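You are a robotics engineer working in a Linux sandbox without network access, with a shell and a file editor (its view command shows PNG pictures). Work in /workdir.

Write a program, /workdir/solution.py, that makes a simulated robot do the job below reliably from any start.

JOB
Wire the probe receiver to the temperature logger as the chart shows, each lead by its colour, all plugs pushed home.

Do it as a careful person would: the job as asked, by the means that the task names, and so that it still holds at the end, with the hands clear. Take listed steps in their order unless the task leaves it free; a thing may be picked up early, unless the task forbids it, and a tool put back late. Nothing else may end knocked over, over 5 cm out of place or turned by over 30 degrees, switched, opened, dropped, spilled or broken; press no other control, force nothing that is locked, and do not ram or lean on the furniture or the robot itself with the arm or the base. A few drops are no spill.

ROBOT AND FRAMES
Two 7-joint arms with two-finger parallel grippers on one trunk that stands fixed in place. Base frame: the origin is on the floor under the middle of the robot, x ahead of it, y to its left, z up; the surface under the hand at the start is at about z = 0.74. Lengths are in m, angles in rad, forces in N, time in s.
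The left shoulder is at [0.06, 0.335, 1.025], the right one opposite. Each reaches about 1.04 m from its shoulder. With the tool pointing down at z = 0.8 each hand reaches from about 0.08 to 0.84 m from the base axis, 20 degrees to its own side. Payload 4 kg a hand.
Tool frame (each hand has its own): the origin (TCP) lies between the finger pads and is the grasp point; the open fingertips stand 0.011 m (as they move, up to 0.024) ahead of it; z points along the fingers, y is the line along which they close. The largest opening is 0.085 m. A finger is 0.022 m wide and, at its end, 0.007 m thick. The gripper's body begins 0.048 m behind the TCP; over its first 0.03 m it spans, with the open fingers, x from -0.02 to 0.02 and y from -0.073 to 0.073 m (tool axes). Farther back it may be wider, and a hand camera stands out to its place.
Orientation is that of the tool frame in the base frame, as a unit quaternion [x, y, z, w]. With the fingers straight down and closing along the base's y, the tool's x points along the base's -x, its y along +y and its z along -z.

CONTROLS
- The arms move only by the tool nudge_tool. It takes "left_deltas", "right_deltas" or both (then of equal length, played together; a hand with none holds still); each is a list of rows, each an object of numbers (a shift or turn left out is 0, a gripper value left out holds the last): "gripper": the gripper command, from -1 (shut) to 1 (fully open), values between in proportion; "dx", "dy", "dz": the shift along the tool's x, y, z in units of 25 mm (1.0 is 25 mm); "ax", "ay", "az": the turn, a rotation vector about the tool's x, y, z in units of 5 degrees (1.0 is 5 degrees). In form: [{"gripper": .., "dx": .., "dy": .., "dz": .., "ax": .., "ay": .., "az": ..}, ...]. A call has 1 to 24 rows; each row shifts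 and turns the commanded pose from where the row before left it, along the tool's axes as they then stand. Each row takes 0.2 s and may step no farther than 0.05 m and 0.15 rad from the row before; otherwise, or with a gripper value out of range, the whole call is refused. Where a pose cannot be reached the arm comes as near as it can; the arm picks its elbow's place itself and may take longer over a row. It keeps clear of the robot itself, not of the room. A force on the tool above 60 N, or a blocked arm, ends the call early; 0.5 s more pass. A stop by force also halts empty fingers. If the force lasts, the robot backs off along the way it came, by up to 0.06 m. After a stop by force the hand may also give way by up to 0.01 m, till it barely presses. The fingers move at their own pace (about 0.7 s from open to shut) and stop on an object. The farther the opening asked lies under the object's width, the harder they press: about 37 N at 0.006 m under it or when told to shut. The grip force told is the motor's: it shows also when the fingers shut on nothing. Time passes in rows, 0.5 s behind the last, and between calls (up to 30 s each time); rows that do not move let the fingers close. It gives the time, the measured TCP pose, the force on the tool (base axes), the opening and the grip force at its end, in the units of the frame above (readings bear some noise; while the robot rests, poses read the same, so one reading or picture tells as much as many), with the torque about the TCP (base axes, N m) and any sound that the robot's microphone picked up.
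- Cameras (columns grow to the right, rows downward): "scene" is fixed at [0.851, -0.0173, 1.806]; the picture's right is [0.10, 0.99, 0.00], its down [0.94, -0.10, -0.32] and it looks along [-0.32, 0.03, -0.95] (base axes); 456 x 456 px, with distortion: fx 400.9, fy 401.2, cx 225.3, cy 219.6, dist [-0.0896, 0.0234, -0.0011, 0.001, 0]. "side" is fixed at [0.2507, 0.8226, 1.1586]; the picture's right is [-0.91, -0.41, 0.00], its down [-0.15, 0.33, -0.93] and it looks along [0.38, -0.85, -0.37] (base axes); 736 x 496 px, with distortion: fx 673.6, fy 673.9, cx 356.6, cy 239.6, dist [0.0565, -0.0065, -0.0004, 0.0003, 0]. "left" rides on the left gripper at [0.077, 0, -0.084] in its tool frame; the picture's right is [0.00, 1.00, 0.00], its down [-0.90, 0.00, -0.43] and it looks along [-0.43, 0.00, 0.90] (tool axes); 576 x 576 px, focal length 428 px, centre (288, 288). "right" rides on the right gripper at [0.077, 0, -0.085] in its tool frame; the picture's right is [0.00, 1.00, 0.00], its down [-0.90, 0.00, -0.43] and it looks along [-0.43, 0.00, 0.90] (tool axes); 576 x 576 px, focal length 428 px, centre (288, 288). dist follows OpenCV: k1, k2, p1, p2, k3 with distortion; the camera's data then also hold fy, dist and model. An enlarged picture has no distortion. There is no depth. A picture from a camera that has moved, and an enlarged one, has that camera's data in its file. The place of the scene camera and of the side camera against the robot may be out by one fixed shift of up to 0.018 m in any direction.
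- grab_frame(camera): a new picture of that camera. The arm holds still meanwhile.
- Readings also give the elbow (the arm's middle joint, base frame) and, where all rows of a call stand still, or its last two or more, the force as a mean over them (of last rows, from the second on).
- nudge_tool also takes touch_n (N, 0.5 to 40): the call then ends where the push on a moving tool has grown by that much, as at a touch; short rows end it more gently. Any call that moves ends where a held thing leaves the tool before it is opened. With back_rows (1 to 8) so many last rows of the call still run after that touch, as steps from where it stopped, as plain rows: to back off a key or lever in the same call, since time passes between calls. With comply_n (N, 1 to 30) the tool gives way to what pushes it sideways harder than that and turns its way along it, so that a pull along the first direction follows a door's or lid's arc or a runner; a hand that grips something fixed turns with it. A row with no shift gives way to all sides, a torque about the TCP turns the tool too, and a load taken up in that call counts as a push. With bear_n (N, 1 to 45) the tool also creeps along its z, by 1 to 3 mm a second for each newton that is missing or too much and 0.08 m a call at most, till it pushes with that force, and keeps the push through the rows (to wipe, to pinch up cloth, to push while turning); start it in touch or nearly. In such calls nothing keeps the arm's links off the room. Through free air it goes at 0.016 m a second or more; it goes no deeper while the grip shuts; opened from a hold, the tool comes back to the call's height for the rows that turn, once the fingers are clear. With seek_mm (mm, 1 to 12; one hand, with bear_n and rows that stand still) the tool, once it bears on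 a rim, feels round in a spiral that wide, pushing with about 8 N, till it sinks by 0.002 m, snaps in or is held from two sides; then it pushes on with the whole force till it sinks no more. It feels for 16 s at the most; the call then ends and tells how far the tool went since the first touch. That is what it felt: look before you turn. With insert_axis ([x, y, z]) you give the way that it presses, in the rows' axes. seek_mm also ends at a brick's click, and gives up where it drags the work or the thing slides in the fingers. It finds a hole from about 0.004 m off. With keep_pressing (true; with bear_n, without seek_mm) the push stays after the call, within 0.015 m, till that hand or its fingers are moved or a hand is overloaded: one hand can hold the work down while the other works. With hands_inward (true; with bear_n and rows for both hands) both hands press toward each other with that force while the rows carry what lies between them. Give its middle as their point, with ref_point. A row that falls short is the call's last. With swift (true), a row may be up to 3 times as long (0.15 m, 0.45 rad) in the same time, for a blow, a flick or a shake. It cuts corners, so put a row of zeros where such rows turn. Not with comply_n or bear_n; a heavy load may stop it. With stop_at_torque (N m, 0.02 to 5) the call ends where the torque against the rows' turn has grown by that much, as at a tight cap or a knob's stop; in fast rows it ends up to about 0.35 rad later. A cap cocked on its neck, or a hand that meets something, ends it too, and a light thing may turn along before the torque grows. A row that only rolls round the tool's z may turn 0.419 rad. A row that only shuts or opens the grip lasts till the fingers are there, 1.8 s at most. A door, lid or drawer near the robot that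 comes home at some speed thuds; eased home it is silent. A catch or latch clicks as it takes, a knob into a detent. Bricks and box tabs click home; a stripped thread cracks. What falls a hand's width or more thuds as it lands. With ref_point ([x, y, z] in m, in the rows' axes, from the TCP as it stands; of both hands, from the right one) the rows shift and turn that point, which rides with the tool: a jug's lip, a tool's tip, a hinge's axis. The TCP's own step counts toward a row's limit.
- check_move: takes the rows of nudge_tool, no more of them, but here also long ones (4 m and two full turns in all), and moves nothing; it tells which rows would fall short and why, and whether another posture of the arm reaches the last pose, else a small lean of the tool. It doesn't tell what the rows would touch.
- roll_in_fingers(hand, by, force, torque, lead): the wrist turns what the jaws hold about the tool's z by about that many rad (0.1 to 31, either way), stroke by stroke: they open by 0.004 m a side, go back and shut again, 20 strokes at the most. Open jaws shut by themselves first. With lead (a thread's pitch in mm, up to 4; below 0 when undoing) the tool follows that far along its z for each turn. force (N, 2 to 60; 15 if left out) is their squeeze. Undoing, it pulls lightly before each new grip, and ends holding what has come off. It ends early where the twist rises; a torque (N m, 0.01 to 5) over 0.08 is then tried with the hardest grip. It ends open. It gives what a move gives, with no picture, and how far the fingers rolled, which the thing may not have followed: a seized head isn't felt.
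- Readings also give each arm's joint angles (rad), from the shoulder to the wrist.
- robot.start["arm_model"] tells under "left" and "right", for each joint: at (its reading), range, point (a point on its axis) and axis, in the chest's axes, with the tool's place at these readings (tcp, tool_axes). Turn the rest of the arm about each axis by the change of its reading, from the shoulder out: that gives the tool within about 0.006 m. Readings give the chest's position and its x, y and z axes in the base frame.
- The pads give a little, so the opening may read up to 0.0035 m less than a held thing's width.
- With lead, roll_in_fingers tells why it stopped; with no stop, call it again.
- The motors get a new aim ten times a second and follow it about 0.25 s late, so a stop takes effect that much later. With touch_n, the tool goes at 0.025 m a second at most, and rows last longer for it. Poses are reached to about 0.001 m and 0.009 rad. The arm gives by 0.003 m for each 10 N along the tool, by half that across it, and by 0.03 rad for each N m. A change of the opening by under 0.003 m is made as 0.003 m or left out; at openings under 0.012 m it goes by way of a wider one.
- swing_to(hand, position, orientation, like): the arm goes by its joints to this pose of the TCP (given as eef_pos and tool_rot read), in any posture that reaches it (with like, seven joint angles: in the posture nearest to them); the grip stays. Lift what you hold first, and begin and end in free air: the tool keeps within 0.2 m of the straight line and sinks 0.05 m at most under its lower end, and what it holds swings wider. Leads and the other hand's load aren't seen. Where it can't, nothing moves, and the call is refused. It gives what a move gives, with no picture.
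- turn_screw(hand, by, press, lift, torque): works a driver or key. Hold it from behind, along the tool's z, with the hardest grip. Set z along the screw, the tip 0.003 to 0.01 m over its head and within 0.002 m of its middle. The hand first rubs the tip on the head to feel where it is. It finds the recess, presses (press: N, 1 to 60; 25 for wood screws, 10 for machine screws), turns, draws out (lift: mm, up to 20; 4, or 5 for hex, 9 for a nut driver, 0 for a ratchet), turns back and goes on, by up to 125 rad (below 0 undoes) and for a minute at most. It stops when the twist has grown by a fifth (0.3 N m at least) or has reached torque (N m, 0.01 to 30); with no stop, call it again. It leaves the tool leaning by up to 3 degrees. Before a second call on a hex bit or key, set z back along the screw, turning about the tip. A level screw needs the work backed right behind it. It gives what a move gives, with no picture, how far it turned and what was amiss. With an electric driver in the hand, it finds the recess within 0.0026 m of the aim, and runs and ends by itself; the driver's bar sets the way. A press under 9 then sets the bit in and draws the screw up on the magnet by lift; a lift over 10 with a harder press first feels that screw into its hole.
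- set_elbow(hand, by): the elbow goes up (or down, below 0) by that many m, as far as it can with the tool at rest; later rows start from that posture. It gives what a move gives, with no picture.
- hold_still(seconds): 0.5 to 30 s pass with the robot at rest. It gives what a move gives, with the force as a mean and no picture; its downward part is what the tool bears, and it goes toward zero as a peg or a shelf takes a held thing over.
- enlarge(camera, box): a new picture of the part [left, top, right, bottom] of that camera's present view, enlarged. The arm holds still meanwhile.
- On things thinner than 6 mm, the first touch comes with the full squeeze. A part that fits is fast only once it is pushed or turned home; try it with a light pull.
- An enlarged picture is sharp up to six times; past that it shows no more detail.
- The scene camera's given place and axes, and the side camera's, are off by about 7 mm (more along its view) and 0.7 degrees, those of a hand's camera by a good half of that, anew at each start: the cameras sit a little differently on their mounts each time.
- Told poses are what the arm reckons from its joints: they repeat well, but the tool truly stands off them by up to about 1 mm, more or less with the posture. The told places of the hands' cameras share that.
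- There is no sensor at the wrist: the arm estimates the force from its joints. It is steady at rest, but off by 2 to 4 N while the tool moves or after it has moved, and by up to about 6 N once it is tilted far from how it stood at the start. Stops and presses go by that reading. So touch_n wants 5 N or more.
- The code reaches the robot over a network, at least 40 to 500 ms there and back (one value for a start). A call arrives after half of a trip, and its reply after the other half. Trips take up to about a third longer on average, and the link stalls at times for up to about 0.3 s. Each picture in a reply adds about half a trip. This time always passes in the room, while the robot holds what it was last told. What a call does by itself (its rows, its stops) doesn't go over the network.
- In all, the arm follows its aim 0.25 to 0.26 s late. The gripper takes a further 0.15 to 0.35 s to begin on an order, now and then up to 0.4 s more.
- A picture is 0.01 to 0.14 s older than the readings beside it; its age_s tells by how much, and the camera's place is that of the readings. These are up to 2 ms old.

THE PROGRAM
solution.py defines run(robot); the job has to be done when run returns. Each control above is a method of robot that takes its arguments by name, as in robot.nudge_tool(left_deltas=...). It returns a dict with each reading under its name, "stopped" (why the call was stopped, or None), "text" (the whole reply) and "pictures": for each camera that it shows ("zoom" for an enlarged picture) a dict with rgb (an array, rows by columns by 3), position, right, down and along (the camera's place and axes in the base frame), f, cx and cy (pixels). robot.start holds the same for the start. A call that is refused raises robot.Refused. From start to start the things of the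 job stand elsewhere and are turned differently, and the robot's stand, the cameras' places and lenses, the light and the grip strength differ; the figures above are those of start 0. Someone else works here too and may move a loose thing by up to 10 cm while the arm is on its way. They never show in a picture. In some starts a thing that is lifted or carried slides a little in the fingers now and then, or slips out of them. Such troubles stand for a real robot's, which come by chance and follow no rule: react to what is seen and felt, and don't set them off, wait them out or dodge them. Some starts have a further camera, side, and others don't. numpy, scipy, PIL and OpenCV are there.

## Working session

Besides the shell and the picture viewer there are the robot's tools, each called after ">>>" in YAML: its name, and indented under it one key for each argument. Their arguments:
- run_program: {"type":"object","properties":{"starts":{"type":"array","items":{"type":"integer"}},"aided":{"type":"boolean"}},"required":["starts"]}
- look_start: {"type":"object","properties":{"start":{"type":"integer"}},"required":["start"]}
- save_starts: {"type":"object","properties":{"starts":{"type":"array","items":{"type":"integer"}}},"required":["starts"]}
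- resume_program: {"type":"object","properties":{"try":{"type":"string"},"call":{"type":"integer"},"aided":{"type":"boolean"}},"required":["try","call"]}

Start 0 reads:
clock: 0.0
left_eef_pos: [0.4193, 0.1886, 1.0789]
left_tool_rot: [0.0, 1.0, 0.0, 0.0]
left_wrist_force: [0.0, 0.0, 0.0]
left_wrist_torque: [0.0, 0.0, 0.0]
left_grip_width: 0.0853
left_grip_force: 0.0
left_joint angles: [-0.038, 0.218, -0.518, 1.536, 0.11, 1.415, 2.655]
left_elbow: [0.1479, 0.3402, 1.436]
right_eef_pos: [0.4294, -0.164, 1.078]
right_tool_rot: [0.0, 1.0, -0.001, 0.0]
right_wrist_force: [0.0, 0.0, 0.0]
right_wrist_torque: [0.0, 0.0, 0.0]
right_grip_width: 0.0853
right_grip_force: 0.0
right_joint angles: [-0.145, 0.314, -0.78, 1.477, 0.22, 1.443, 2.503]
right_elbow: [0.1829, -0.3549, 1.4258]
chest position: [0.0001, -0.0002, 1.0249]
chest axes: [[1.0, 0.0, 0.0], [0.0, 1.0, 0.0], [0.0, 0.0, 1.0]]
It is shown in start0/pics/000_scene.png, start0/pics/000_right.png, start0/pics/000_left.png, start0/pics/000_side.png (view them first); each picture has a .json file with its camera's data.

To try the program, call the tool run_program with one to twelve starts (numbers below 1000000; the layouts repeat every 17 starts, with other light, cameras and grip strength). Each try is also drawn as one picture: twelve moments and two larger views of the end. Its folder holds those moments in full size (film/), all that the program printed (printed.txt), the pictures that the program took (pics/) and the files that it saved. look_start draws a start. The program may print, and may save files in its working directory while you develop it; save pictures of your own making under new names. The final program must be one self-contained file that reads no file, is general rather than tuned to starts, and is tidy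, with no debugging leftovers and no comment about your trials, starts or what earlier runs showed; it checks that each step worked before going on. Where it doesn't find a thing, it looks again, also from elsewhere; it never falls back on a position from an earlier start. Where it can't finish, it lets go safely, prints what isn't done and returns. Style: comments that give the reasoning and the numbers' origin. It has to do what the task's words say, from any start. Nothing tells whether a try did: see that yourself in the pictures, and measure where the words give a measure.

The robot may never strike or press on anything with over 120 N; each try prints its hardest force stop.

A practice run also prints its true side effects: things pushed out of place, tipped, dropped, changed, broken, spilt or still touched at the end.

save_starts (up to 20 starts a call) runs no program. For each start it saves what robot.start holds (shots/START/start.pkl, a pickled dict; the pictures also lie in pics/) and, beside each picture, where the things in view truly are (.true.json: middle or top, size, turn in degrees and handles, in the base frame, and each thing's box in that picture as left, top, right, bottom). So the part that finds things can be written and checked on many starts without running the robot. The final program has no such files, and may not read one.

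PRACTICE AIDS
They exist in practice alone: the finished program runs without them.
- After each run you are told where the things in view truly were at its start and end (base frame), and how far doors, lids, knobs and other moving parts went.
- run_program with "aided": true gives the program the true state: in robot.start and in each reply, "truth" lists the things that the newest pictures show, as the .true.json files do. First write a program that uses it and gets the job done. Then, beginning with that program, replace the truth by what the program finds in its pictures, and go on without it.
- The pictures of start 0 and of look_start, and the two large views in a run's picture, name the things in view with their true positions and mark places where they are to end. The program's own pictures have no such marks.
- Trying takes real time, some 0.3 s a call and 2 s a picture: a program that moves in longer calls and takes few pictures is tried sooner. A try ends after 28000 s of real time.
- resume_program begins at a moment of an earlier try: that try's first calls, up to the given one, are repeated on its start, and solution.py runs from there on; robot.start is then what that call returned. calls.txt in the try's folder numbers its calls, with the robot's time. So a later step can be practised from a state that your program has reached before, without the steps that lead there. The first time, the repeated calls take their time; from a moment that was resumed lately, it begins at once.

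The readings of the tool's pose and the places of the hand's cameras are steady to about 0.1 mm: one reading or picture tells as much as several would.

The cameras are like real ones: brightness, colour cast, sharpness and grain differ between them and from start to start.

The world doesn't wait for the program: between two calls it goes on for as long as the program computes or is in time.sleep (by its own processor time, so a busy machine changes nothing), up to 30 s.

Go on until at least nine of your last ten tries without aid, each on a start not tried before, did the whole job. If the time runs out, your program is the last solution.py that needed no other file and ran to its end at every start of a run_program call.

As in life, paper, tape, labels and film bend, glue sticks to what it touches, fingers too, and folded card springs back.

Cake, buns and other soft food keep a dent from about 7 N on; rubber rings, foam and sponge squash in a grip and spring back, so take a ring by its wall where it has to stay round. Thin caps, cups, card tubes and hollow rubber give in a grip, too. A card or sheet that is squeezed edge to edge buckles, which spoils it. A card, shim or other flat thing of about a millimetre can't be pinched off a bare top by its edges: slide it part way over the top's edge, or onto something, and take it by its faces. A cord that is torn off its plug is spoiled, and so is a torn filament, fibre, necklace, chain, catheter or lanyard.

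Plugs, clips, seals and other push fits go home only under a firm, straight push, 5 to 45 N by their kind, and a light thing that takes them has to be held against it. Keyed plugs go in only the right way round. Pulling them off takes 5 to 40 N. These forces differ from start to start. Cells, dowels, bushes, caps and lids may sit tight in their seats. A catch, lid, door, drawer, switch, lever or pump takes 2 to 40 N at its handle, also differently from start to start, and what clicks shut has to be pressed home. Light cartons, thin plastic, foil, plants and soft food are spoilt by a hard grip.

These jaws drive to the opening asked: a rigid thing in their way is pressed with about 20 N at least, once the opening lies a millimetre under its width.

```bash
cd /workdir; ls -laR . | head -50; cat start0/pics/*.json; nproc; python3 -c "import cv2,scipy,numpy;print(cv2.__version__,scipy.__version__,numpy.__version__)"; pip list 2>/dev/null
```

```text
.:
total 16
drwxr-xr-x  4 agent agent 4096 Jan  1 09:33 .
drwxr-xr-x 22 root  root  4096 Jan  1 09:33 ..
drwxr-xr-x  2 agent agent 4096 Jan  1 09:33 pics
drwxr-xr-x  3 agent agent 4096 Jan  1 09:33 start0

./pics:
total 8
drwxr-xr-x 2 agent agent 4096 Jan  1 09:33 .
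drwxr-xr-x 4 agent agent 4096 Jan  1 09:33 ..

./start0:
total 12
drwxr-xr-x 3 agent agent 4096 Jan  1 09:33 .
drwxr-xr-x 4 agent agent 4096 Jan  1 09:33 ..
drwxr-xr-x 2 agent agent 4096 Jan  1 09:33 pics

./start0/pics:
total 1700
drwxr-xr-x 2 agent agent   4096 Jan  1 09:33 .
drwxr-xr-x 3 agent agent   4096 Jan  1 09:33 ..
-rw-r--r-- 1 agent agent    196 Jan  1  1970 000_left.json
-rw-r--r-- 1 agent agent 439734 Jan  1  1970 000_left.png
-rw-r--r-- 1 agent agent    190 Jan  1  1970 000_right.json
-rw-r--r-- 1 agent agent 377999 Jan  1  1970 000_right.png
-rw-r--r-- 1 agent agent    272 Jan  1  1970 000_scene.json
-rw-r--r-- 1 agent agent 321969 Jan  1  1970 000_scene.png
-rw-r--r-- 1 agent agent    278 Jan  1  1970 000_side.json
-rw-r--r-- 1 agent agent 569153 Jan  1  1970 000_side.png
{"position": [0.3421, 0.1879, 1.1635], "right": [-0.0009, 1.0, 0.0034], "down": [0.9023, -0.0007, 0.4313], "along": [0.4313, 0.0034, -0.9023], "f": 427.8, "cx": 288.0, "cy": 288.0, "age_s": 0.026}{"position": [0.3525, -0.1637, 1.162], "right": [-0.0014, 1.0, 0.0016], "down": [0.9028, 0.0006, 0.43], "along": [0.43, 0.002, -0.9028], "f": 427.8, "cx": 288.0, "cy": 288.0, "age_s": 0.017}{"position": [0.851, -0.0173, 1.806], "right": [0.1034, 0.9946, 0.0], "down": [0.9431, -0.098, -0.3177], "along": [-0.316, 0.0328, -0.9482], "f": 400.9, "cx": 225.3, "cy": 219.6, "fy": 401.2, "dist": [-0.0896, 0.0234, -0.0011, 0.001, 0], "model": "radial", "age_s": 0.027}{"position": [0.2507, 0.8226, 1.1586], "right": [-0.9137, -0.4064, 0.0], "down": [-0.1487, 0.3343, -0.9306], "along": [0.3782, -0.8503, -0.3659], "f": 673.6, "cx": 356.6, "cy": 239.6, "fy": 673.9, "dist": [0.0565, -0.0065, -0.0004, 0.0003, 0], "model": "radial", "age_s": 0.029}2
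4.12.0 1.16.1 2.3.5
```

View /workdir/start0/pics/000_scene.png

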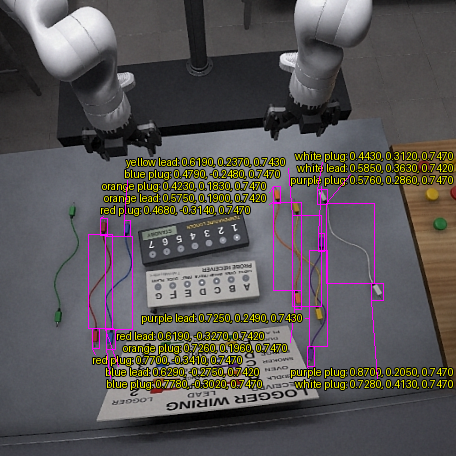

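View /workdir/start0/pics/000_right.png

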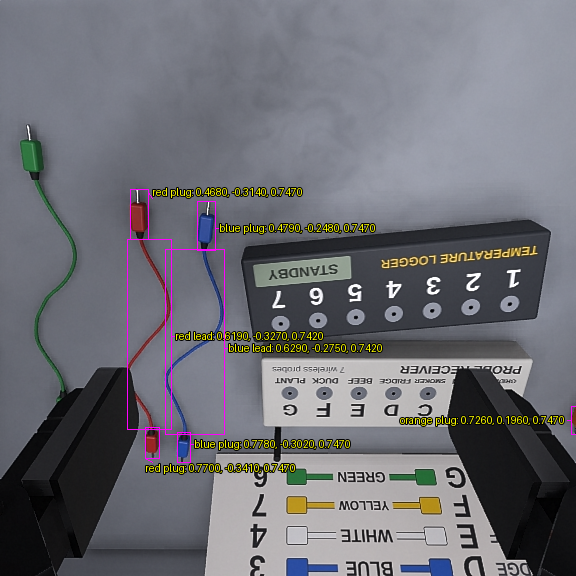

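View /workdir/start0/pics/000_left.png

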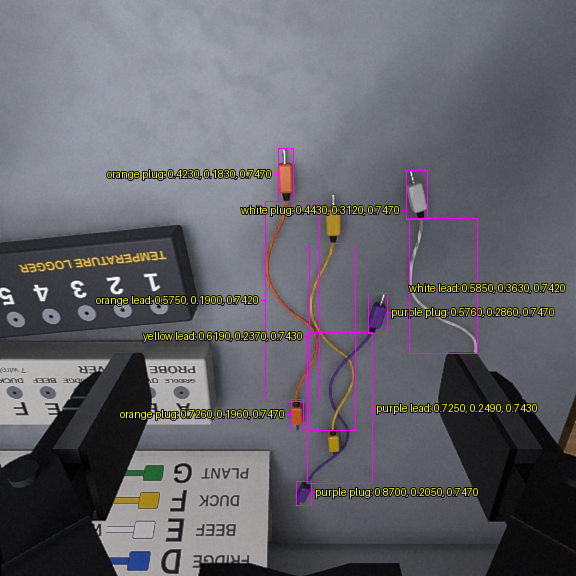

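View /workdir/start0/pics/000_side.png

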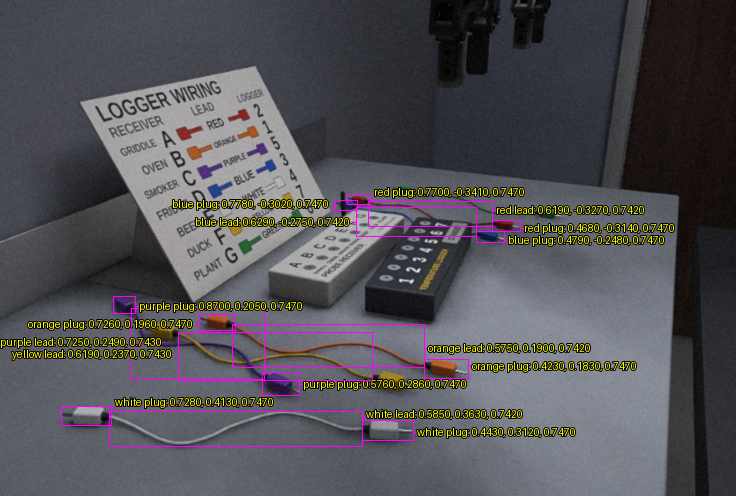

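>>> save_starts:
  starts: [0,1,2,3,4,5,6,7,8,9,10,11,12,13,14,15,16]

```text
shots/0: start.pkl, pics/000_scene.true.json, pics/000_right.true.json, pics/000_left.true.json, pics/000_side.true.json
shots/1: start.pkl, pics/000_scene.true.json, pics/000_right.true.json, pics/000_left.true.json, pics/000_side.true.json
shots/2: start.pkl, pics/000_scene.true.json, pics/000_right.true.json, pics/000_left.true.json, pics/000_side.true.json
shots/3: start.pkl, pics/000_scene.true.json, pics/000_right.true.json, pics/000_left.true.json, pics/000_side.true.json
shots/4: start.pkl, pics/000_scene.true.json, pics/000_right.true.json, pics/000_left.true.json, pics/000_side.true.json
shots/5: start.pkl, pics/000_scene.true.json, pics/000_right.true.json, pics/000_left.true.json, pics/000_side.true.json
shots/6: start.pkl, pics/000_scene.true.json, pics/000_right.true.json, pics/000_left.true.json, pics/000_side.true.json
shots/7: start.pkl, pics/000_scene.true.json, pics/000_right.true.json, pics/000_left.true.json, pics/000_side.true.json
shots/8: start.pkl, pics/000_scene.true.json, pics/000_right.true.json, pics/000_left.true.json, pics/000_side.true.json
shots/9: start.pkl, pics/000_scene.true.json, pics/000_right.true.json, pics/000_left.true.json, pics/000_side.true.json
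shots/10: start.pkl, pics/000_scene.true.json, pics/000_right.true.json, pics/000_left.true.json, pics/000_side.true.json
shots/11: start.pkl, pics/000_scene.true.json, pics/000_right.true.json, pics/000_left.true.json, pics/000_side.true.json
shots/12: start.pkl, pics/000_scene.true.json, pics/000_right.true.json, pics/000_left.true.json, pics/000_side.true.json
shots/13: start.pkl, pics/000_scene.true.json, pics/000_right.true.json, pics/000_left.true.json, pics/000_side.true.json
shots/14: start.pkl, pics/000_scene.true.json, pics/000_right.true.json, pics/000_left.true.json, pics/000_side.true.json
shots/15: start.pkl, pics/000_scene.true.json, pics/000_right.true.json, pics/000_left.true.json, pics/000_side.true.json
shots/16: start.pkl, pics/000_scene.true.json, pics/000_right.true.json, pics/000_left.true.json, pics/000_side.true.json
```

```bash
cd /workdir; ls shots/*/pics | head -60; python3 -c "
import json
for c in ['scene','right','left','side']:
    d=json.load(open('shots/0/pics/000_%s.true.json'%c))
    print(c)
    for t in (d if isinstance(d,list) else d.items()): print('  ',t)
"
python3 -c "
import pickle
d=pickle.load(open('shots/0/start.pkl','rb'))
for k,v in d.items():
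    if k!='pictures': print(k,v)
for k,v in d['pictures'].items(): print(k,{a:b for a,b in v.items() if a!='rgb'})
"
```

```text
shots/0/pics:
000_left.json
000_left.png
000_left.true.json
000_right.json
000_right.png
000_right.true.json
000_scene.json
000_scene.png
000_scene.true.json
000_side.json
000_side.png
000_side.true.json

shots/1/pics:
000_left.json
000_left.png
000_left.true.json
000_right.json
000_right.png
000_right.true.json
000_scene.json
000_scene.png
000_scene.true.json
000_side.json
000_side.png
000_side.true.json

shots/10/pics:
000_left.json
000_left.png
000_left.true.json
000_right.json
000_right.png
000_right.true.json
000_scene.json
000_scene.png
000_scene.true.json
000_side.json
000_side.png
000_side.true.json

shots/11/pics:
000_left.json
000_left.png
000_left.true.json
000_right.json
000_right.png
000_right.true.json
000_scene.json
000_scene.png
000_scene.true.json
000_side.json
000_side.png
000_side.true.json

shots/12/pics:
000_left.json
000_left.png
000_left.true.json
scene
   ('time_s', 0.0)
   ('things', [{'name': 'red lead', 'centre': [0.619, -0.327, 0.742], 'corners': [[0.491, -0.316, 0.747], [0.747, -0.339, 0.747], [0.747, -0.339, 0.747], [0.491, -0.316, 0.747]], 'top_z': 0.747, 'box': [88, 234, 112, 328]}, {'name': 'red plug', 'centre': [0.77, -0.341, 0.747], 'size': [0.014, 0.014, 0.05], 'yaw': -95.0, 'tilt': 90, 'foot_top_z': [0.74, 0.754], 'box': [92, 328, 99, 348]}, {'name': 'red plug', 'centre': [0.468, -0.314, 0.747], 'size': [0.014, 0.014, 0.05], 'yaw': -95.0, 'tilt': 90, 'foot_top_z': [0.74, 0.754], 'box': [100, 218, 107, 235]}, {'name': 'orange lead', 'centre': [0.575, 0.19, 0.742], 'corners': [[0.446, 0.184, 0.747], [0.446, 0.184, 0.747], [0.703, 0.195, 0.747], [0.703, 0.195, 0.747]], 'top_z': 0.747, 'box': [273, 202, 301, 290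]}, {'name': 'orange plug', 'centre': [0.726, 0.196, 0.747], 'size': [0.014, 0.014, 0.05], 'yaw': -88.0, 'tilt': 90, 'foot_top_z': [0.74, 0.754], 'box': [294, 290, 301, 309]}, {'name': 'orange plug', 'centre': [0.423, 0.183, 0.747], 'size': [0.014, 0.014, 0.05], 'yaw': -88.0, 'tilt': 90, 'foot_top_z': [0.74, 0.754], 'box': [273, 186, 280, 203]}, {'name': 'purple lead', 'centre': [0.725, 0.249, 0.743], 'corners': [[0.599, 0.282, 0.748], [0.848, 0.213, 0.747], [0.848, 0.213, 0.747], [0.599, 0.282, 0.748]], 'top_z': 0.748, 'box': [309, 250, 327, 346]}, {'name': 'purple plug', 'centre': [0.87, 0.205, 0.747], 'size': [0.014, 0.014, 0.05], 'yaw': -108.0, 'tilt': 90, 'foot_top_z': [0.74, 0.754], 'box': [307, 346, 314, 366]}, {'name': 'purple plug', 'centre': [0.576, 0.286, 0.747], 'size': [0.014, 0.014, 0.05], 'yaw': -102.0, 'tilt': 89, 'foot_top_z': [0.74, 0.755], 'box': [318, 233, 324, 251]}, {'name': 'blue lead', 'centre': [0.629, -0.275, 0.742], 'corners': [[0.502, -0.252, 0.747], [0.755, -0.298, 0.747], [0.755, -0.298, 0.747], [0.502, -0.252, 0.747]], 'top_z': 0.747, 'box': [105, 236, 132, 329]}, {'name': 'blue plug', 'centre': [0.778, -0.302, 0.747], 'size': [0.014, 0.014, 0.05], 'yaw': -100.0, 'tilt': 90, 'foot_top_z': [0.74, 0.754], 'box': [106, 329, 115, 349]}, {'name': 'blue plug', 'centre': [0.479, -0.248, 0.747], 'size': [0.014, 0.014, 0.05], 'yaw': -100.0, 'tilt': 90, 'foot_top_z': [0.74, 0.754], 'box': [124, 220, 130, 236]}, {'name': 'white lead', 'centre': [0.585, 0.363, 0.742], 'corners': [[0.464, 0.32, 0.747], [0.464, 0.32, 0.747], [0.707, 0.405, 0.747], [0.707, 0.405, 0.747]], 'top_z': 0.747, 'box': [326, 203, 374, 283]}, {'name': 'white plug', 'centre': [0.728, 0.413, 0.747], 'size': [0.014, 0.014, 0.05], 'yaw': -71.0, 'tilt': 90, 'foot_top_z': [0.74, 0.754],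 'box': [371, 283, 383, 300]}, {'name': 'white plug', 'centre': [0.443, 0.312, 0.747], 'size': [0.014, 0.014, 0.05], 'yaw': -71.0, 'tilt': 90, 'foot_top_z': [0.74, 0.754], 'box': [317, 189, 327, 204]}, {'name': 'yellow lead', 'centre': [0.619, 0.237, 0.743], 'corners': [[0.49, 0.232, 0.747], [0.49, 0.232, 0.747], [0.749, 0.243, 0.748], [0.749, 0.243, 0.748]], 'top_z': 0.748, 'box': [292, 215, 321, 306]}])
right
   ('time_s', 0.0)
   ('things', [{'name': 'red lead', 'centre': [0.619, -0.327, 0.742], 'corners': [[0.491, -0.316, 0.747], [0.747, -0.339, 0.747], [0.747, -0.339, 0.747], [0.491, -0.316, 0.747]], 'top_z': 0.747, 'box': [127, 239, 171, 429]}, {'name': 'red plug', 'centre': [0.77, -0.341, 0.747], 'size': [0.014, 0.014, 0.05], 'yaw': -95.0, 'tilt': 90, 'foot_top_z': [0.74, 0.754], 'box': [145, 427, 159, 458]}, {'name': 'red plug', 'centre': [0.468, -0.314, 0.747], 'size': [0.014, 0.014, 0.05], 'yaw': -95.0, 'tilt': 90, 'foot_top_z': [0.74, 0.754], 'box': [130, 189, 148, 239]}, {'name': 'orange lead', 'centre': [0.575, 0.19, 0.742], 'corners': [[0.446, 0.184, 0.747], [0.446, 0.184, 0.747], [0.703, 0.195, 0.747], [0.703, 0.195, 0.747]], 'top_z': 0.747}, {'name': 'orange plug', 'centre': [0.726, 0.196, 0.747], 'size': [0.014, 0.014, 0.05], 'yaw': -88.0, 'tilt': 90, 'foot_top_z': [0.74, 0.754], 'box': [571, 406, 576, 434]}, {'name': 'orange plug', 'centre': [0.423, 0.183, 0.747], 'size': [0.014, 0.014, 0.05], 'yaw': -88.0, 'tilt': 90, 'foot_top_z': [0.74, 0.754]}, {'name': 'purple lead', 'centre': [0.725, 0.249, 0.743], 'corners': [[0.599, 0.282, 0.748], [0.848, 0.213, 0.747], [0.848, 0.213, 0.747], [0.599, 0.282, 0.748]], 'top_z': 0.748}, {'name': 'purple plug', 'centre': [0.87, 0.205, 0.747], 'size': [0.014, 0.014, 0.05], 'yaw': -108.0, 'tilt': 90, 'foot_top_z': [0.74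, 0.754]}, {'name': 'purple plug', 'centre': [0.576, 0.286, 0.747], 'size': [0.014, 0.014, 0.05], 'yaw': -102.0, 'tilt': 89, 'foot_top_z': [0.74, 0.755]}, {'name': 'blue lead', 'centre': [0.629, -0.275, 0.742], 'corners': [[0.502, -0.252, 0.747], [0.755, -0.298, 0.747], [0.755, -0.298, 0.747], [0.502, -0.252, 0.747]], 'top_z': 0.747, 'box': [165, 249, 224, 434]}, {'name': 'blue plug', 'centre': [0.778, -0.302, 0.747], 'size': [0.014, 0.014, 0.05], 'yaw': -100.0, 'tilt': 90, 'foot_top_z': [0.74, 0.754], 'box': [177, 432, 190, 462]}, {'name': 'blue plug', 'centre': [0.479, -0.248, 0.747], 'size': [0.014, 0.014, 0.05], 'yaw': -100.0, 'tilt': 90, 'foot_top_z': [0.74, 0.754], 'box': [197, 201, 215, 250]}, {'name': 'white lead', 'centre': [0.585, 0.363, 0.742], 'corners': [[0.464, 0.32, 0.747], [0.464, 0.32, 0.747], [0.707, 0.405, 0.747], [0.707, 0.405, 0.747]], 'top_z': 0.747}, {'name': 'white plug', 'centre': [0.728, 0.413, 0.747], 'size': [0.014, 0.014, 0.05], 'yaw': -71.0, 'tilt': 90, 'foot_top_z': [0.74, 0.754]}, {'name': 'white plug', 'centre': [0.443, 0.312, 0.747], 'size': [0.014, 0.014, 0.05], 'yaw': -71.0, 'tilt': 90, 'foot_top_z': [0.74, 0.754]}, {'name': 'yellow lead', 'centre': [0.619, 0.237, 0.743], 'corners': [[0.49, 0.232, 0.747], [0.49, 0.232, 0.747], [0.749, 0.243, 0.748], [0.749, 0.243, 0.748]], 'top_z': 0.748}])
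left
   ('time_s', 0.0)
   ('things', [{'name': 'red lead', 'centre': [0.619, -0.327, 0.742], 'corners': [[0.491, -0.316, 0.747], [0.747, -0.339, 0.747], [0.747, -0.339, 0.747], [0.491, -0.316, 0.747]], 'top_z': 0.747}, {'name': 'red plug', 'centre': [0.77, -0.341, 0.747], 'size': [0.014, 0.014, 0.05], 'yaw': -95.0, 'tilt': 90, 'foot_top_z': [0.74, 0.754]}, {'name': 'red plug', 'centre': [0.468, -0.314, 0.747], 'size': [0.014, 0.014, 0.05], 'yaw': -95.0, 'tilt': 90, 'foot_top_z': [0.74, 0.754]}, {'name': 'orange lead', 'centre': [0.575, 0.19, 0.742], 'corners': [[0.446, 0.184, 0.747], [0.446, 0.184, 0.747], [0.703, 0.195, 0.747], [0.703, 0.195, 0.747]], 'top_z': 0.747, 'box': [265, 201, 319, 401]}, {'name': 'orange plug', 'centre': [0.726, 0.196, 0.747], 'size': [0.014, 0.014, 0.05], 'yaw': -88.0, 'tilt': 90, 'foot_top_z': [0.74, 0.754], 'box': [291, 399, 303, 431]}, {'name': 'orange plug', 'centre': [0.423, 0.183, 0.747], 'size': [0.014, 0.014, 0.05], 'yaw': -88.0, 'tilt': 90, 'foot_top_z': [0.74, 0.754], 'box': [278, 148, 293, 201]}, {'name': 'purple lead', 'centre': [0.725, 0.249, 0.743], 'corners': [[0.599, 0.282, 0.748], [0.848, 0.213, 0.747], [0.848, 0.213, 0.747], [0.599, 0.282, 0.748]], 'top_z': 0.748, 'box': [307, 332, 372, 483]}, {'name': 'purple plug', 'centre': [0.87, 0.205, 0.747], 'size': [0.014, 0.014, 0.05], 'yaw': -108.0, 'tilt': 90, 'foot_top_z': [0.74, 0.754], 'box': [296, 481, 311, 505]}, {'name': 'purple plug', 'centre': [0.576, 0.286, 0.747], 'size': [0.014, 0.014, 0.05], 'yaw': -102.0, 'tilt': 89, 'foot_top_z': [0.74, 0.755], 'box': [368, 293, 387, 333]}, {'name': 'blue lead', 'centre': [0.629, -0.275, 0.742], 'corners': [[0.502, -0.252, 0.747], [0.755, -0.298, 0.747], [0.755, -0.298, 0.747], [0.502, -0.252, 0.747]], 'top_z': 0.747}, {'name': 'blue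 plug', 'centre': [0.778, -0.302, 0.747], 'size': [0.014, 0.014, 0.05], 'yaw': -100.0, 'tilt': 90, 'foot_top_z': [0.74, 0.754]}, {'name': 'blue plug', 'centre': [0.479, -0.248, 0.747], 'size': [0.014, 0.014, 0.05], 'yaw': -100.0, 'tilt': 90, 'foot_top_z': [0.74, 0.754]}, {'name': 'white lead', 'centre': [0.585, 0.363, 0.742], 'corners': [[0.464, 0.32, 0.747], [0.464, 0.32, 0.747], [0.707, 0.405, 0.747], [0.707, 0.405, 0.747]], 'top_z': 0.747, 'box': [409, 218, 477, 353]}, {'name': 'white plug', 'centre': [0.728, 0.413, 0.747], 'size': [0.014, 0.014, 0.05], 'yaw': -71.0, 'tilt': 90, 'foot_top_z': [0.74, 0.754]}, {'name': 'white plug', 'centre': [0.443, 0.312, 0.747], 'size': [0.014, 0.014, 0.05], 'yaw': -71.0, 'tilt': 90, 'foot_top_z': [0.74, 0.754], 'box': [406, 170, 427, 219]}, {'name': 'yellow lead', 'centre': [0.619, 0.237, 0.743], 'corners': [[0.49, 0.232, 0.747], [0.49, 0.232, 0.747], [0.749, 0.243, 0.748], [0.749, 0.243, 0.748]], 'top_z': 0.748, 'box': [309, 243, 355, 430]}])
side
   ('time_s', 0.0)
   ('things', [{'name': 'red lead', 'centre': [0.619, -0.327, 0.742], 'corners': [[0.491, -0.316, 0.747], [0.747, -0.339, 0.747], [0.747, -0.339, 0.747], [0.491, -0.316, 0.747]], 'top_z': 0.747, 'box': [368, 201, 492, 226]}, {'name': 'red plug', 'centre': [0.77, -0.341, 0.747], 'size': [0.014, 0.014, 0.05], 'yaw': -95.0, 'tilt': 90, 'foot_top_z': [0.74, 0.754], 'box': [347, 195, 370, 204]}, {'name': 'red plug', 'centre': [0.468, -0.314, 0.747], 'size': [0.014, 0.014, 0.05], 'yaw': -95.0, 'tilt': 90, 'foot_top_z': [0.74, 0.754], 'box': [492, 220, 520, 231]}, {'name': 'orange lead', 'centre': [0.575, 0.19, 0.742], 'corners': [[0.446, 0.184, 0.747], [0.446, 0.184, 0.747], [0.703, 0.195, 0.747], [0.703, 0.195, 0.747]], 'top_z': 0.747, 'box': [232, 324, 424, 367]}, {'name':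 'orange plug', 'centre': [0.726, 0.196, 0.747], 'size': [0.014, 0.014, 0.05], 'yaw': -88.0, 'tilt': 90, 'foot_top_z': [0.74, 0.754], 'box': [199, 314, 235, 330]}, {'name': 'orange plug', 'centre': [0.423, 0.183, 0.747], 'size': [0.014, 0.014, 0.05], 'yaw': -88.0, 'tilt': 90, 'foot_top_z': [0.74, 0.754], 'box': [424, 359, 468, 378]}, {'name': 'purple lead', 'centre': [0.725, 0.249, 0.743], 'corners': [[0.599, 0.282, 0.748], [0.848, 0.213, 0.747], [0.848, 0.213, 0.747], [0.599, 0.282, 0.748]], 'top_z': 0.748, 'box': [131, 308, 264, 379]}, {'name': 'purple plug', 'centre': [0.87, 0.205, 0.747], 'size': [0.014, 0.014, 0.05], 'yaw': -108.0, 'tilt': 90, 'foot_top_z': [0.74, 0.754], 'box': [113, 296, 135, 313]}, {'name': 'purple plug', 'centre': [0.576, 0.286, 0.747], 'size': [0.014, 0.014, 0.05], 'yaw': -102.0, 'tilt': 89, 'foot_top_z': [0.74, 0.755], 'box': [262, 372, 299, 395]}, {'name': 'blue lead', 'centre': [0.629, -0.275, 0.742], 'corners': [[0.502, -0.252, 0.747], [0.755, -0.298, 0.747], [0.755, -0.298, 0.747], [0.502, -0.252, 0.747]], 'top_z': 0.747, 'box': [356, 207, 476, 236]}, {'name': 'blue plug', 'centre': [0.778, -0.302, 0.747], 'size': [0.014, 0.014, 0.05], 'yaw': -100.0, 'tilt': 90, 'foot_top_z': [0.74, 0.754], 'box': [335, 200, 357, 210]}, {'name': 'blue plug', 'centre': [0.479, -0.248, 0.747], 'size': [0.014, 0.014, 0.05], 'yaw': -100.0, 'tilt': 90, 'foot_top_z': [0.74, 0.754], 'box': [476, 231, 504, 242]}, {'name': 'white lead', 'centre': [0.585, 0.363, 0.742], 'corners': [[0.464, 0.32, 0.747], [0.464, 0.32, 0.747], [0.707, 0.405, 0.747], [0.707, 0.405, 0.747]], 'top_z': 0.747, 'box': [109, 411, 362, 446]}, {'name': 'white plug', 'centre': [0.728, 0.413, 0.747], 'size': [0.014, 0.014, 0.05], 'yaw': -71.0, 'tilt': 90, 'foot_top_z': [0.74, 0.754], 'box': [61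, 406, 111, 425]}, {'name': 'white plug', 'centre': [0.443, 0.312, 0.747], 'size': [0.014, 0.014, 0.05], 'yaw': -71.0, 'tilt': 90, 'foot_top_z': [0.74, 0.754], 'box': [362, 420, 413, 440]}, {'name': 'yellow lead', 'centre': [0.619, 0.237, 0.743], 'corners': [[0.49, 0.232, 0.747], [0.49, 0.232, 0.747], [0.749, 0.243, 0.748], [0.749, 0.243, 0.748]], 'top_z': 0.748, 'box': [178, 332, 372, 380]}])
stopped None
text clock: 0.0
left_eef_pos: [0.4193, 0.1886, 1.0789]
left_tool_rot: [0.0, 1.0, 0.0, 0.0]
left_wrist_force: [0.0, 0.0, 0.0]
left_wrist_torque: [0.0, 0.0, 0.0]
left_grip_width: 0.0853
left_grip_force: 0.0
left_joint angles: [-0.038, 0.218, -0.518, 1.536, 0.11, 1.415, 2.655]
left_elbow: [0.1479, 0.3402, 1.436]
right_eef_pos: [0.4294, -0.164, 1.078]
right_tool_rot: [0.0, 1.0, -0.001, 0.0]
right_wrist_force: [0.0, 0.0, 0.0]
right_wrist_torque: [0.0, 0.0, 0.0]
right_grip_width: 0.0853
right_grip_force: 0.0
right_joint angles: [-0.145, 0.314, -0.78, 1.477, 0.22, 1.443, 2.503]
right_elbow: [0.1829, -0.3549, 1.4258]
chest position: [0.0001, -0.0002, 1.0249]
chest axes: [[1.0, 0.0, 0.0], [0.0, 1.0, 0.0], [0.0, 0.0, 1.0]]
clock 0.0
left_eef_pos [0.4193, 0.1886, 1.0789]
left_tool_rot [0.0, 1.0, 0.0, 0.0]
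left_wrist_force [0.0, 0.0, 0.0]
left_wrist_torque [0.0, 0.0, 0.0]
left_grip_width 0.0853
left_grip_force 0.0
left_joint angles [-0.038, 0.218, -0.518, 1.536, 0.11, 1.415, 2.655]
left_elbow [0.1479, 0.3402, 1.436]
right_eef_pos [0.4294, -0.164, 1.078]
right_tool_rot [0.0, 1.0, -0.001, 0.0]
right_wrist_force [0.0, 0.0, 0.0]
right_wrist_torque [0.0, 0.0, 0.0]
right_grip_width 0.0853
right_grip_force 0.0
right_joint angles [-0.145, 0.314, -0.78, 1.477, 0.22, 1.443, 2.503]
right_elbow [0.1829, -0.3549, 1.4258]
chest position [0.0001, -0.0002, 1.0249]
chest axes [[1.0, 0.0, 0.0], [0.0, 1.0, 0.0], [0.0, 0.0, 1.0]]
arm_model {'left': {'at': [-0.03875, 0.21834, -0.51871, 1.53641, 0.10961, 1.41546, 2.65534], 'range': [[-3.05433, 3.05433], [-2.19911, 2.19911], [-3.05433, 3.05433], [0.03491, 2.53073], [-3.05433, 3.05433], [-2.04204, 2.04204], [-3.05433, 3.05433]], 'point': [[0.06, 0.33, -0.1284], [0.0598, 0.3354, 0.0], [0.1051, 0.3435, 0.2054], [0.1478, 0.3396, 0.4115], [0.3269, 0.2377, 0.3799], [0.4193, 0.1886, 0.3636], [0.4193, 0.1885, 0.1961]], 'axis': [[0.0, 0.0, -1.0], [-0.0387, 0.9993, 0.0], [0.2165, 0.0084, 0.9763], [0.45, 0.8865, -0.1074], [0.8733, -0.462, -0.1545], [0.4677, 0.8839, 0.0006], [0.0005, 0.0005, -1.0]], 'slides': [False, False, False, False, False, False, False], 'tcp': [0.4194, 0.1886, 0.0541], 'tool_axes': [[-1.0, 0.0005, -0.0005], [0.0005, 1.0, 0.0005], [0.0005, 0.0005, -1.0]]}, 'right': {'at': [-0.14416, 0.31329, -0.77999, 1.47568, 0.22078, 1.44374, 2.50228], 'range': [[-3.05433, 3.05433], [-2.19911, 2.19911], [-3.05433, 3.05433], [0.03491, 2.53073], [-3.05433, 3.05433], [-2.04204, 2.04204], [-3.05433, 3.05433]], 'point': [[0.06, -0.33, -0.1284], [0.0592, -0.3353, 0.0], [0.1225, -0.3509, 0.2001], [0.1831, -0.3552, 0.4017], [0.3454, -0.2267, 0.3764], [0.4296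, -0.1639, 0.3628], [0.4294, -0.1639, 0.1954]], 'axis': [[0.0, 0.0, 1.0], [0.1436, 0.9896, 0.0], [-0.305, 0.0443, -0.9513], [-0.5599, 0.7997, 0.2168], [-0.7958, -0.5919, 0.1279], [-0.5968, 0.8024, -0.0004], [0.0007, 0.001, 1.0]], 'slides': [False, False, False, False, False, False, False], 'tcp': [0.4293, -0.164, 0.0533], 'tool_axes': [[-1.0, -0.0003, 0.0007], [-0.0003, 1.0, -0.001], [-0.0007, -0.001, -1.0]]}}
scene {'position': array([ 0.851 , -0.0173,  1.806 ]), 'right': array([0.1034, 0.9946, 0.    ]), 'down': array([ 0.9431, -0.098 , -0.3177]), 'along': array([-0.316 ,  0.0328, -0.9482]), 'f': 400.9, 'cx': 225.3, 'cy': 219.6, 'fy': 401.2, 'dist': array([-0.0896,  0.0234, -0.0011,  0.001 ,  0.    ]), 'model': 'radial', 'age_s': 0.027}
right {'position': array([ 0.3525, -0.1637,  1.162 ]), 'right': array([-0.0014,  1.    ,  0.0016]), 'down': array([9.028e-01, 6.000e-04, 4.300e-01]), 'along': array([ 0.43  ,  0.002 , -0.9028]), 'f': 427.8, 'cx': 288.0, 'cy': 288.0, 'age_s': 0.017}
left {'position': array([0.3421, 0.1879, 1.1635]), 'right': array([-9.0e-04,  1.0e+00,  3.4e-03]), 'down': array([ 9.023e-01, -7.000e-04,  4.313e-01]), 'along': array([ 0.4313,  0.0034, -0.9023]), 'f': 427.8, 'cx': 288.0, 'cy': 288.0, 'age_s': 0.026}
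side {'position': array([0.2507, 0.8226, 1.1586]), 'right': array([-0.9137, -0.4064,  0.    ]), 'down': array([-0.1487,  0.3343, -0.9306]), 'along': array([ 0.3782, -0.8503, -0.3659]), 'f': 673.6, 'cx': 356.6, 'cy': 239.6, 'fy': 673.9, 'dist': array([ 0.0565, -0.0065, -0.0004,  0.0003,  0.    ]), 'model': 'radial', 'age_s': 0.029}
```

```bash
cd /workdir; mkdir -p v; python3 -c "
import pickle,cv2,numpy as np
ims=[]
for s in range(17):
    d=pickle.load(open('shots/%d/start.pkl'%s,'rb'))
    print(s,list(d['pictures']),d['left_eef_pos'],d['right_eef_pos'],d['chest position'],d['pictures']['scene']['rgb'].shape,d['pictures']['scene']['position'],d['pictures']['scene']['f'],d['pictures']['left']['f'],d['pictures']['left']['rgb'].shape)
    im=cv2.resize(d['pictures']['scene']['rgb'][:,:,::-1],(600,600),interpolation=cv2.INTER_CUBIC)
    cv2.putText(im,str(s),(5,25),0,1,(0,255,255),2)
    ims.append(im)
ims.append(ims[0]*0)
for k in range(3):
    cv2.imwrite('v/scenes%d.png'%k,np.vstack([np.hstack(ims[6*k:6*k+3]),np.hstack(ims[6*k+3:6*k+6])]))
"
```

```text
0 ['scene', 'right', 'left', 'side'] [0.4193, 0.1886, 1.0789] [0.4294, -0.164, 1.078] [0.0001, -0.0002, 1.0249] (456, 456, 3) [ 0.851  -0.0173  1.806 ] 400.9 427.8 (576, 576, 3)
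1 ['scene', 'right', 'left', 'side'] [0.4618, 0.2862, 1.0593] [0.5333, -0.1056, 1.0182] [0.0, -0.0001, 1.0248] (456, 456, 3) [-0.0658 -0.6707  1.0708] 517.0 427.8 (576, 576, 3)
2 ['scene', 'right', 'left', 'side'] [0.4751, 0.2641, 1.0502] [0.4471, -0.1069, 1.0832] [0.0002, 0.0001, 1.0249] (456, 456, 3) [ 0.7125 -0.0109  1.8547] 408.8 427.8 (576, 576, 3)
3 ['scene', 'right', 'left', 'side'] [0.4723, 0.2691, 1.035] [0.5281, -0.1271, 1.0172] [0.0001, 0.0001, 1.0249] (456, 456, 3) [0.6883 0.1471 1.8419] 427.7 427.8 (576, 576, 3)
4 ['scene', 'right', 'left', 'side'] [0.3972, 0.2313, 1.1013] [0.4468, -0.1092, 1.066] [-0.0002, -0.0001, 1.0249] (456, 456, 3) [0.8089 0.1137 1.8456] 409.4 427.8 (576, 576, 3)
5 ['scene', 'right', 'left', 'side'] [0.4711, 0.2708, 1.1004] [0.5252, -0.138, 1.0079] [0.0001, -0.0, 1.0247] (456, 456, 3) [ 0.5845 -0.1655  1.843 ] 345.2 427.8 (576, 576, 3)
6 ['scene', 'right', 'left', 'side'] [0.4958, 0.2245, 1.0117] [0.4378, -0.1396, 1.0601] [0.0001, 0.0003, 1.0246] (456, 456, 3) [ 0.5231 -0.2178  2.1609] 539.2 427.8 (576, 576, 3)
7 ['scene', 'right', 'left', 'side'] [0.4646, 0.2826, 1.0732] [0.5055, -0.199, 1.0171] [-0.0002, 0.0, 1.0248] (456, 456, 3) [0.3571 0.1025 1.7653] 373.1 427.8 (576, 576, 3)
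8 ['scene', 'right', 'left', 'side'] [0.4988, 0.2163, 0.9982] [0.4468, -0.1074, 1.0321] [0.0001, -0.0, 1.0248] (456, 456, 3) [ 0.5859 -0.3188  1.8129] 398.5 427.8 (576, 576, 3)
9 ['scene', 'right', 'left', 'side'] [0.4917, 0.3838, 1.0183] [0.4421, -0.1263, 1.087] [-0.0, -0.0, 1.0248] (456, 456, 3) [ 0.198  -0.0093  2.1276] 570.1 427.8 (576, 576, 3)
10 ['scene', 'right', 'left', 'side'] [0.505, 0.2023, 1.0057] [0.5, -0.2132, 1.0532] [0.0, -0.0, 1.0248] (456, 456, 3) [ 0.3212 -0.0266  1.8272] 410.3 427.8 (576, 576, 3)
11 ['scene', 'right', 'left', 'side'] [0.537, 0.3231, 0.9987] [0.4449, -0.1171, 1.1011] [0.0001, -0.0, 1.0247] (456, 456, 3) [0.7093 0.1287 1.8575] 415.0 427.8 (576, 576, 3)
12 ['scene', 'right', 'left', 'side'] [0.4388, 0.137, 1.0562] [0.5074, -0.2771, 0.9991] [0.0, 0.0001, 1.0247] (456, 456, 3) [0.8059 0.0996 1.7784] 382.9 427.8 (576, 576, 3)
13 ['scene', 'right', 'left', 'side'] [0.5168, 0.1687, 1.0398] [0.4999, -0.2126, 1.0192] [-0.0, 0.0, 1.025] (456, 456, 3) [ 0.7553 -0.3742  1.7257] 434.0 427.8 (576, 576, 3)
14 ['scene', 'right', 'left', 'side'] [0.4308, 0.1607, 1.0891] [0.4236, -0.1797, 1.0751] [-0.0002, 0.0001, 1.0248] (456, 456, 3) [0.8305 0.0051 1.866 ] 415.2 427.8 (576, 576, 3)
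15 ['scene', 'right', 'left', 'side'] [0.4686, 0.2752, 1.0232] [0.4353, -0.1495, 1.0977] [-0.0001, 0.0, 1.0249] (456, 456, 3) [0.2436 0.1915 2.1062] 528.7 427.8 (576, 576, 3)
16 ['scene', 'right', 'left', 'side'] [0.4826, 0.2515, 1.0042] [0.5107, -0.1863, 1.0024] [-0.0, -0.0, 1.025] (456, 456, 3) [ 0.8059 -0.2962  1.7889] 396.3 427.8 (576, 576, 3)
```

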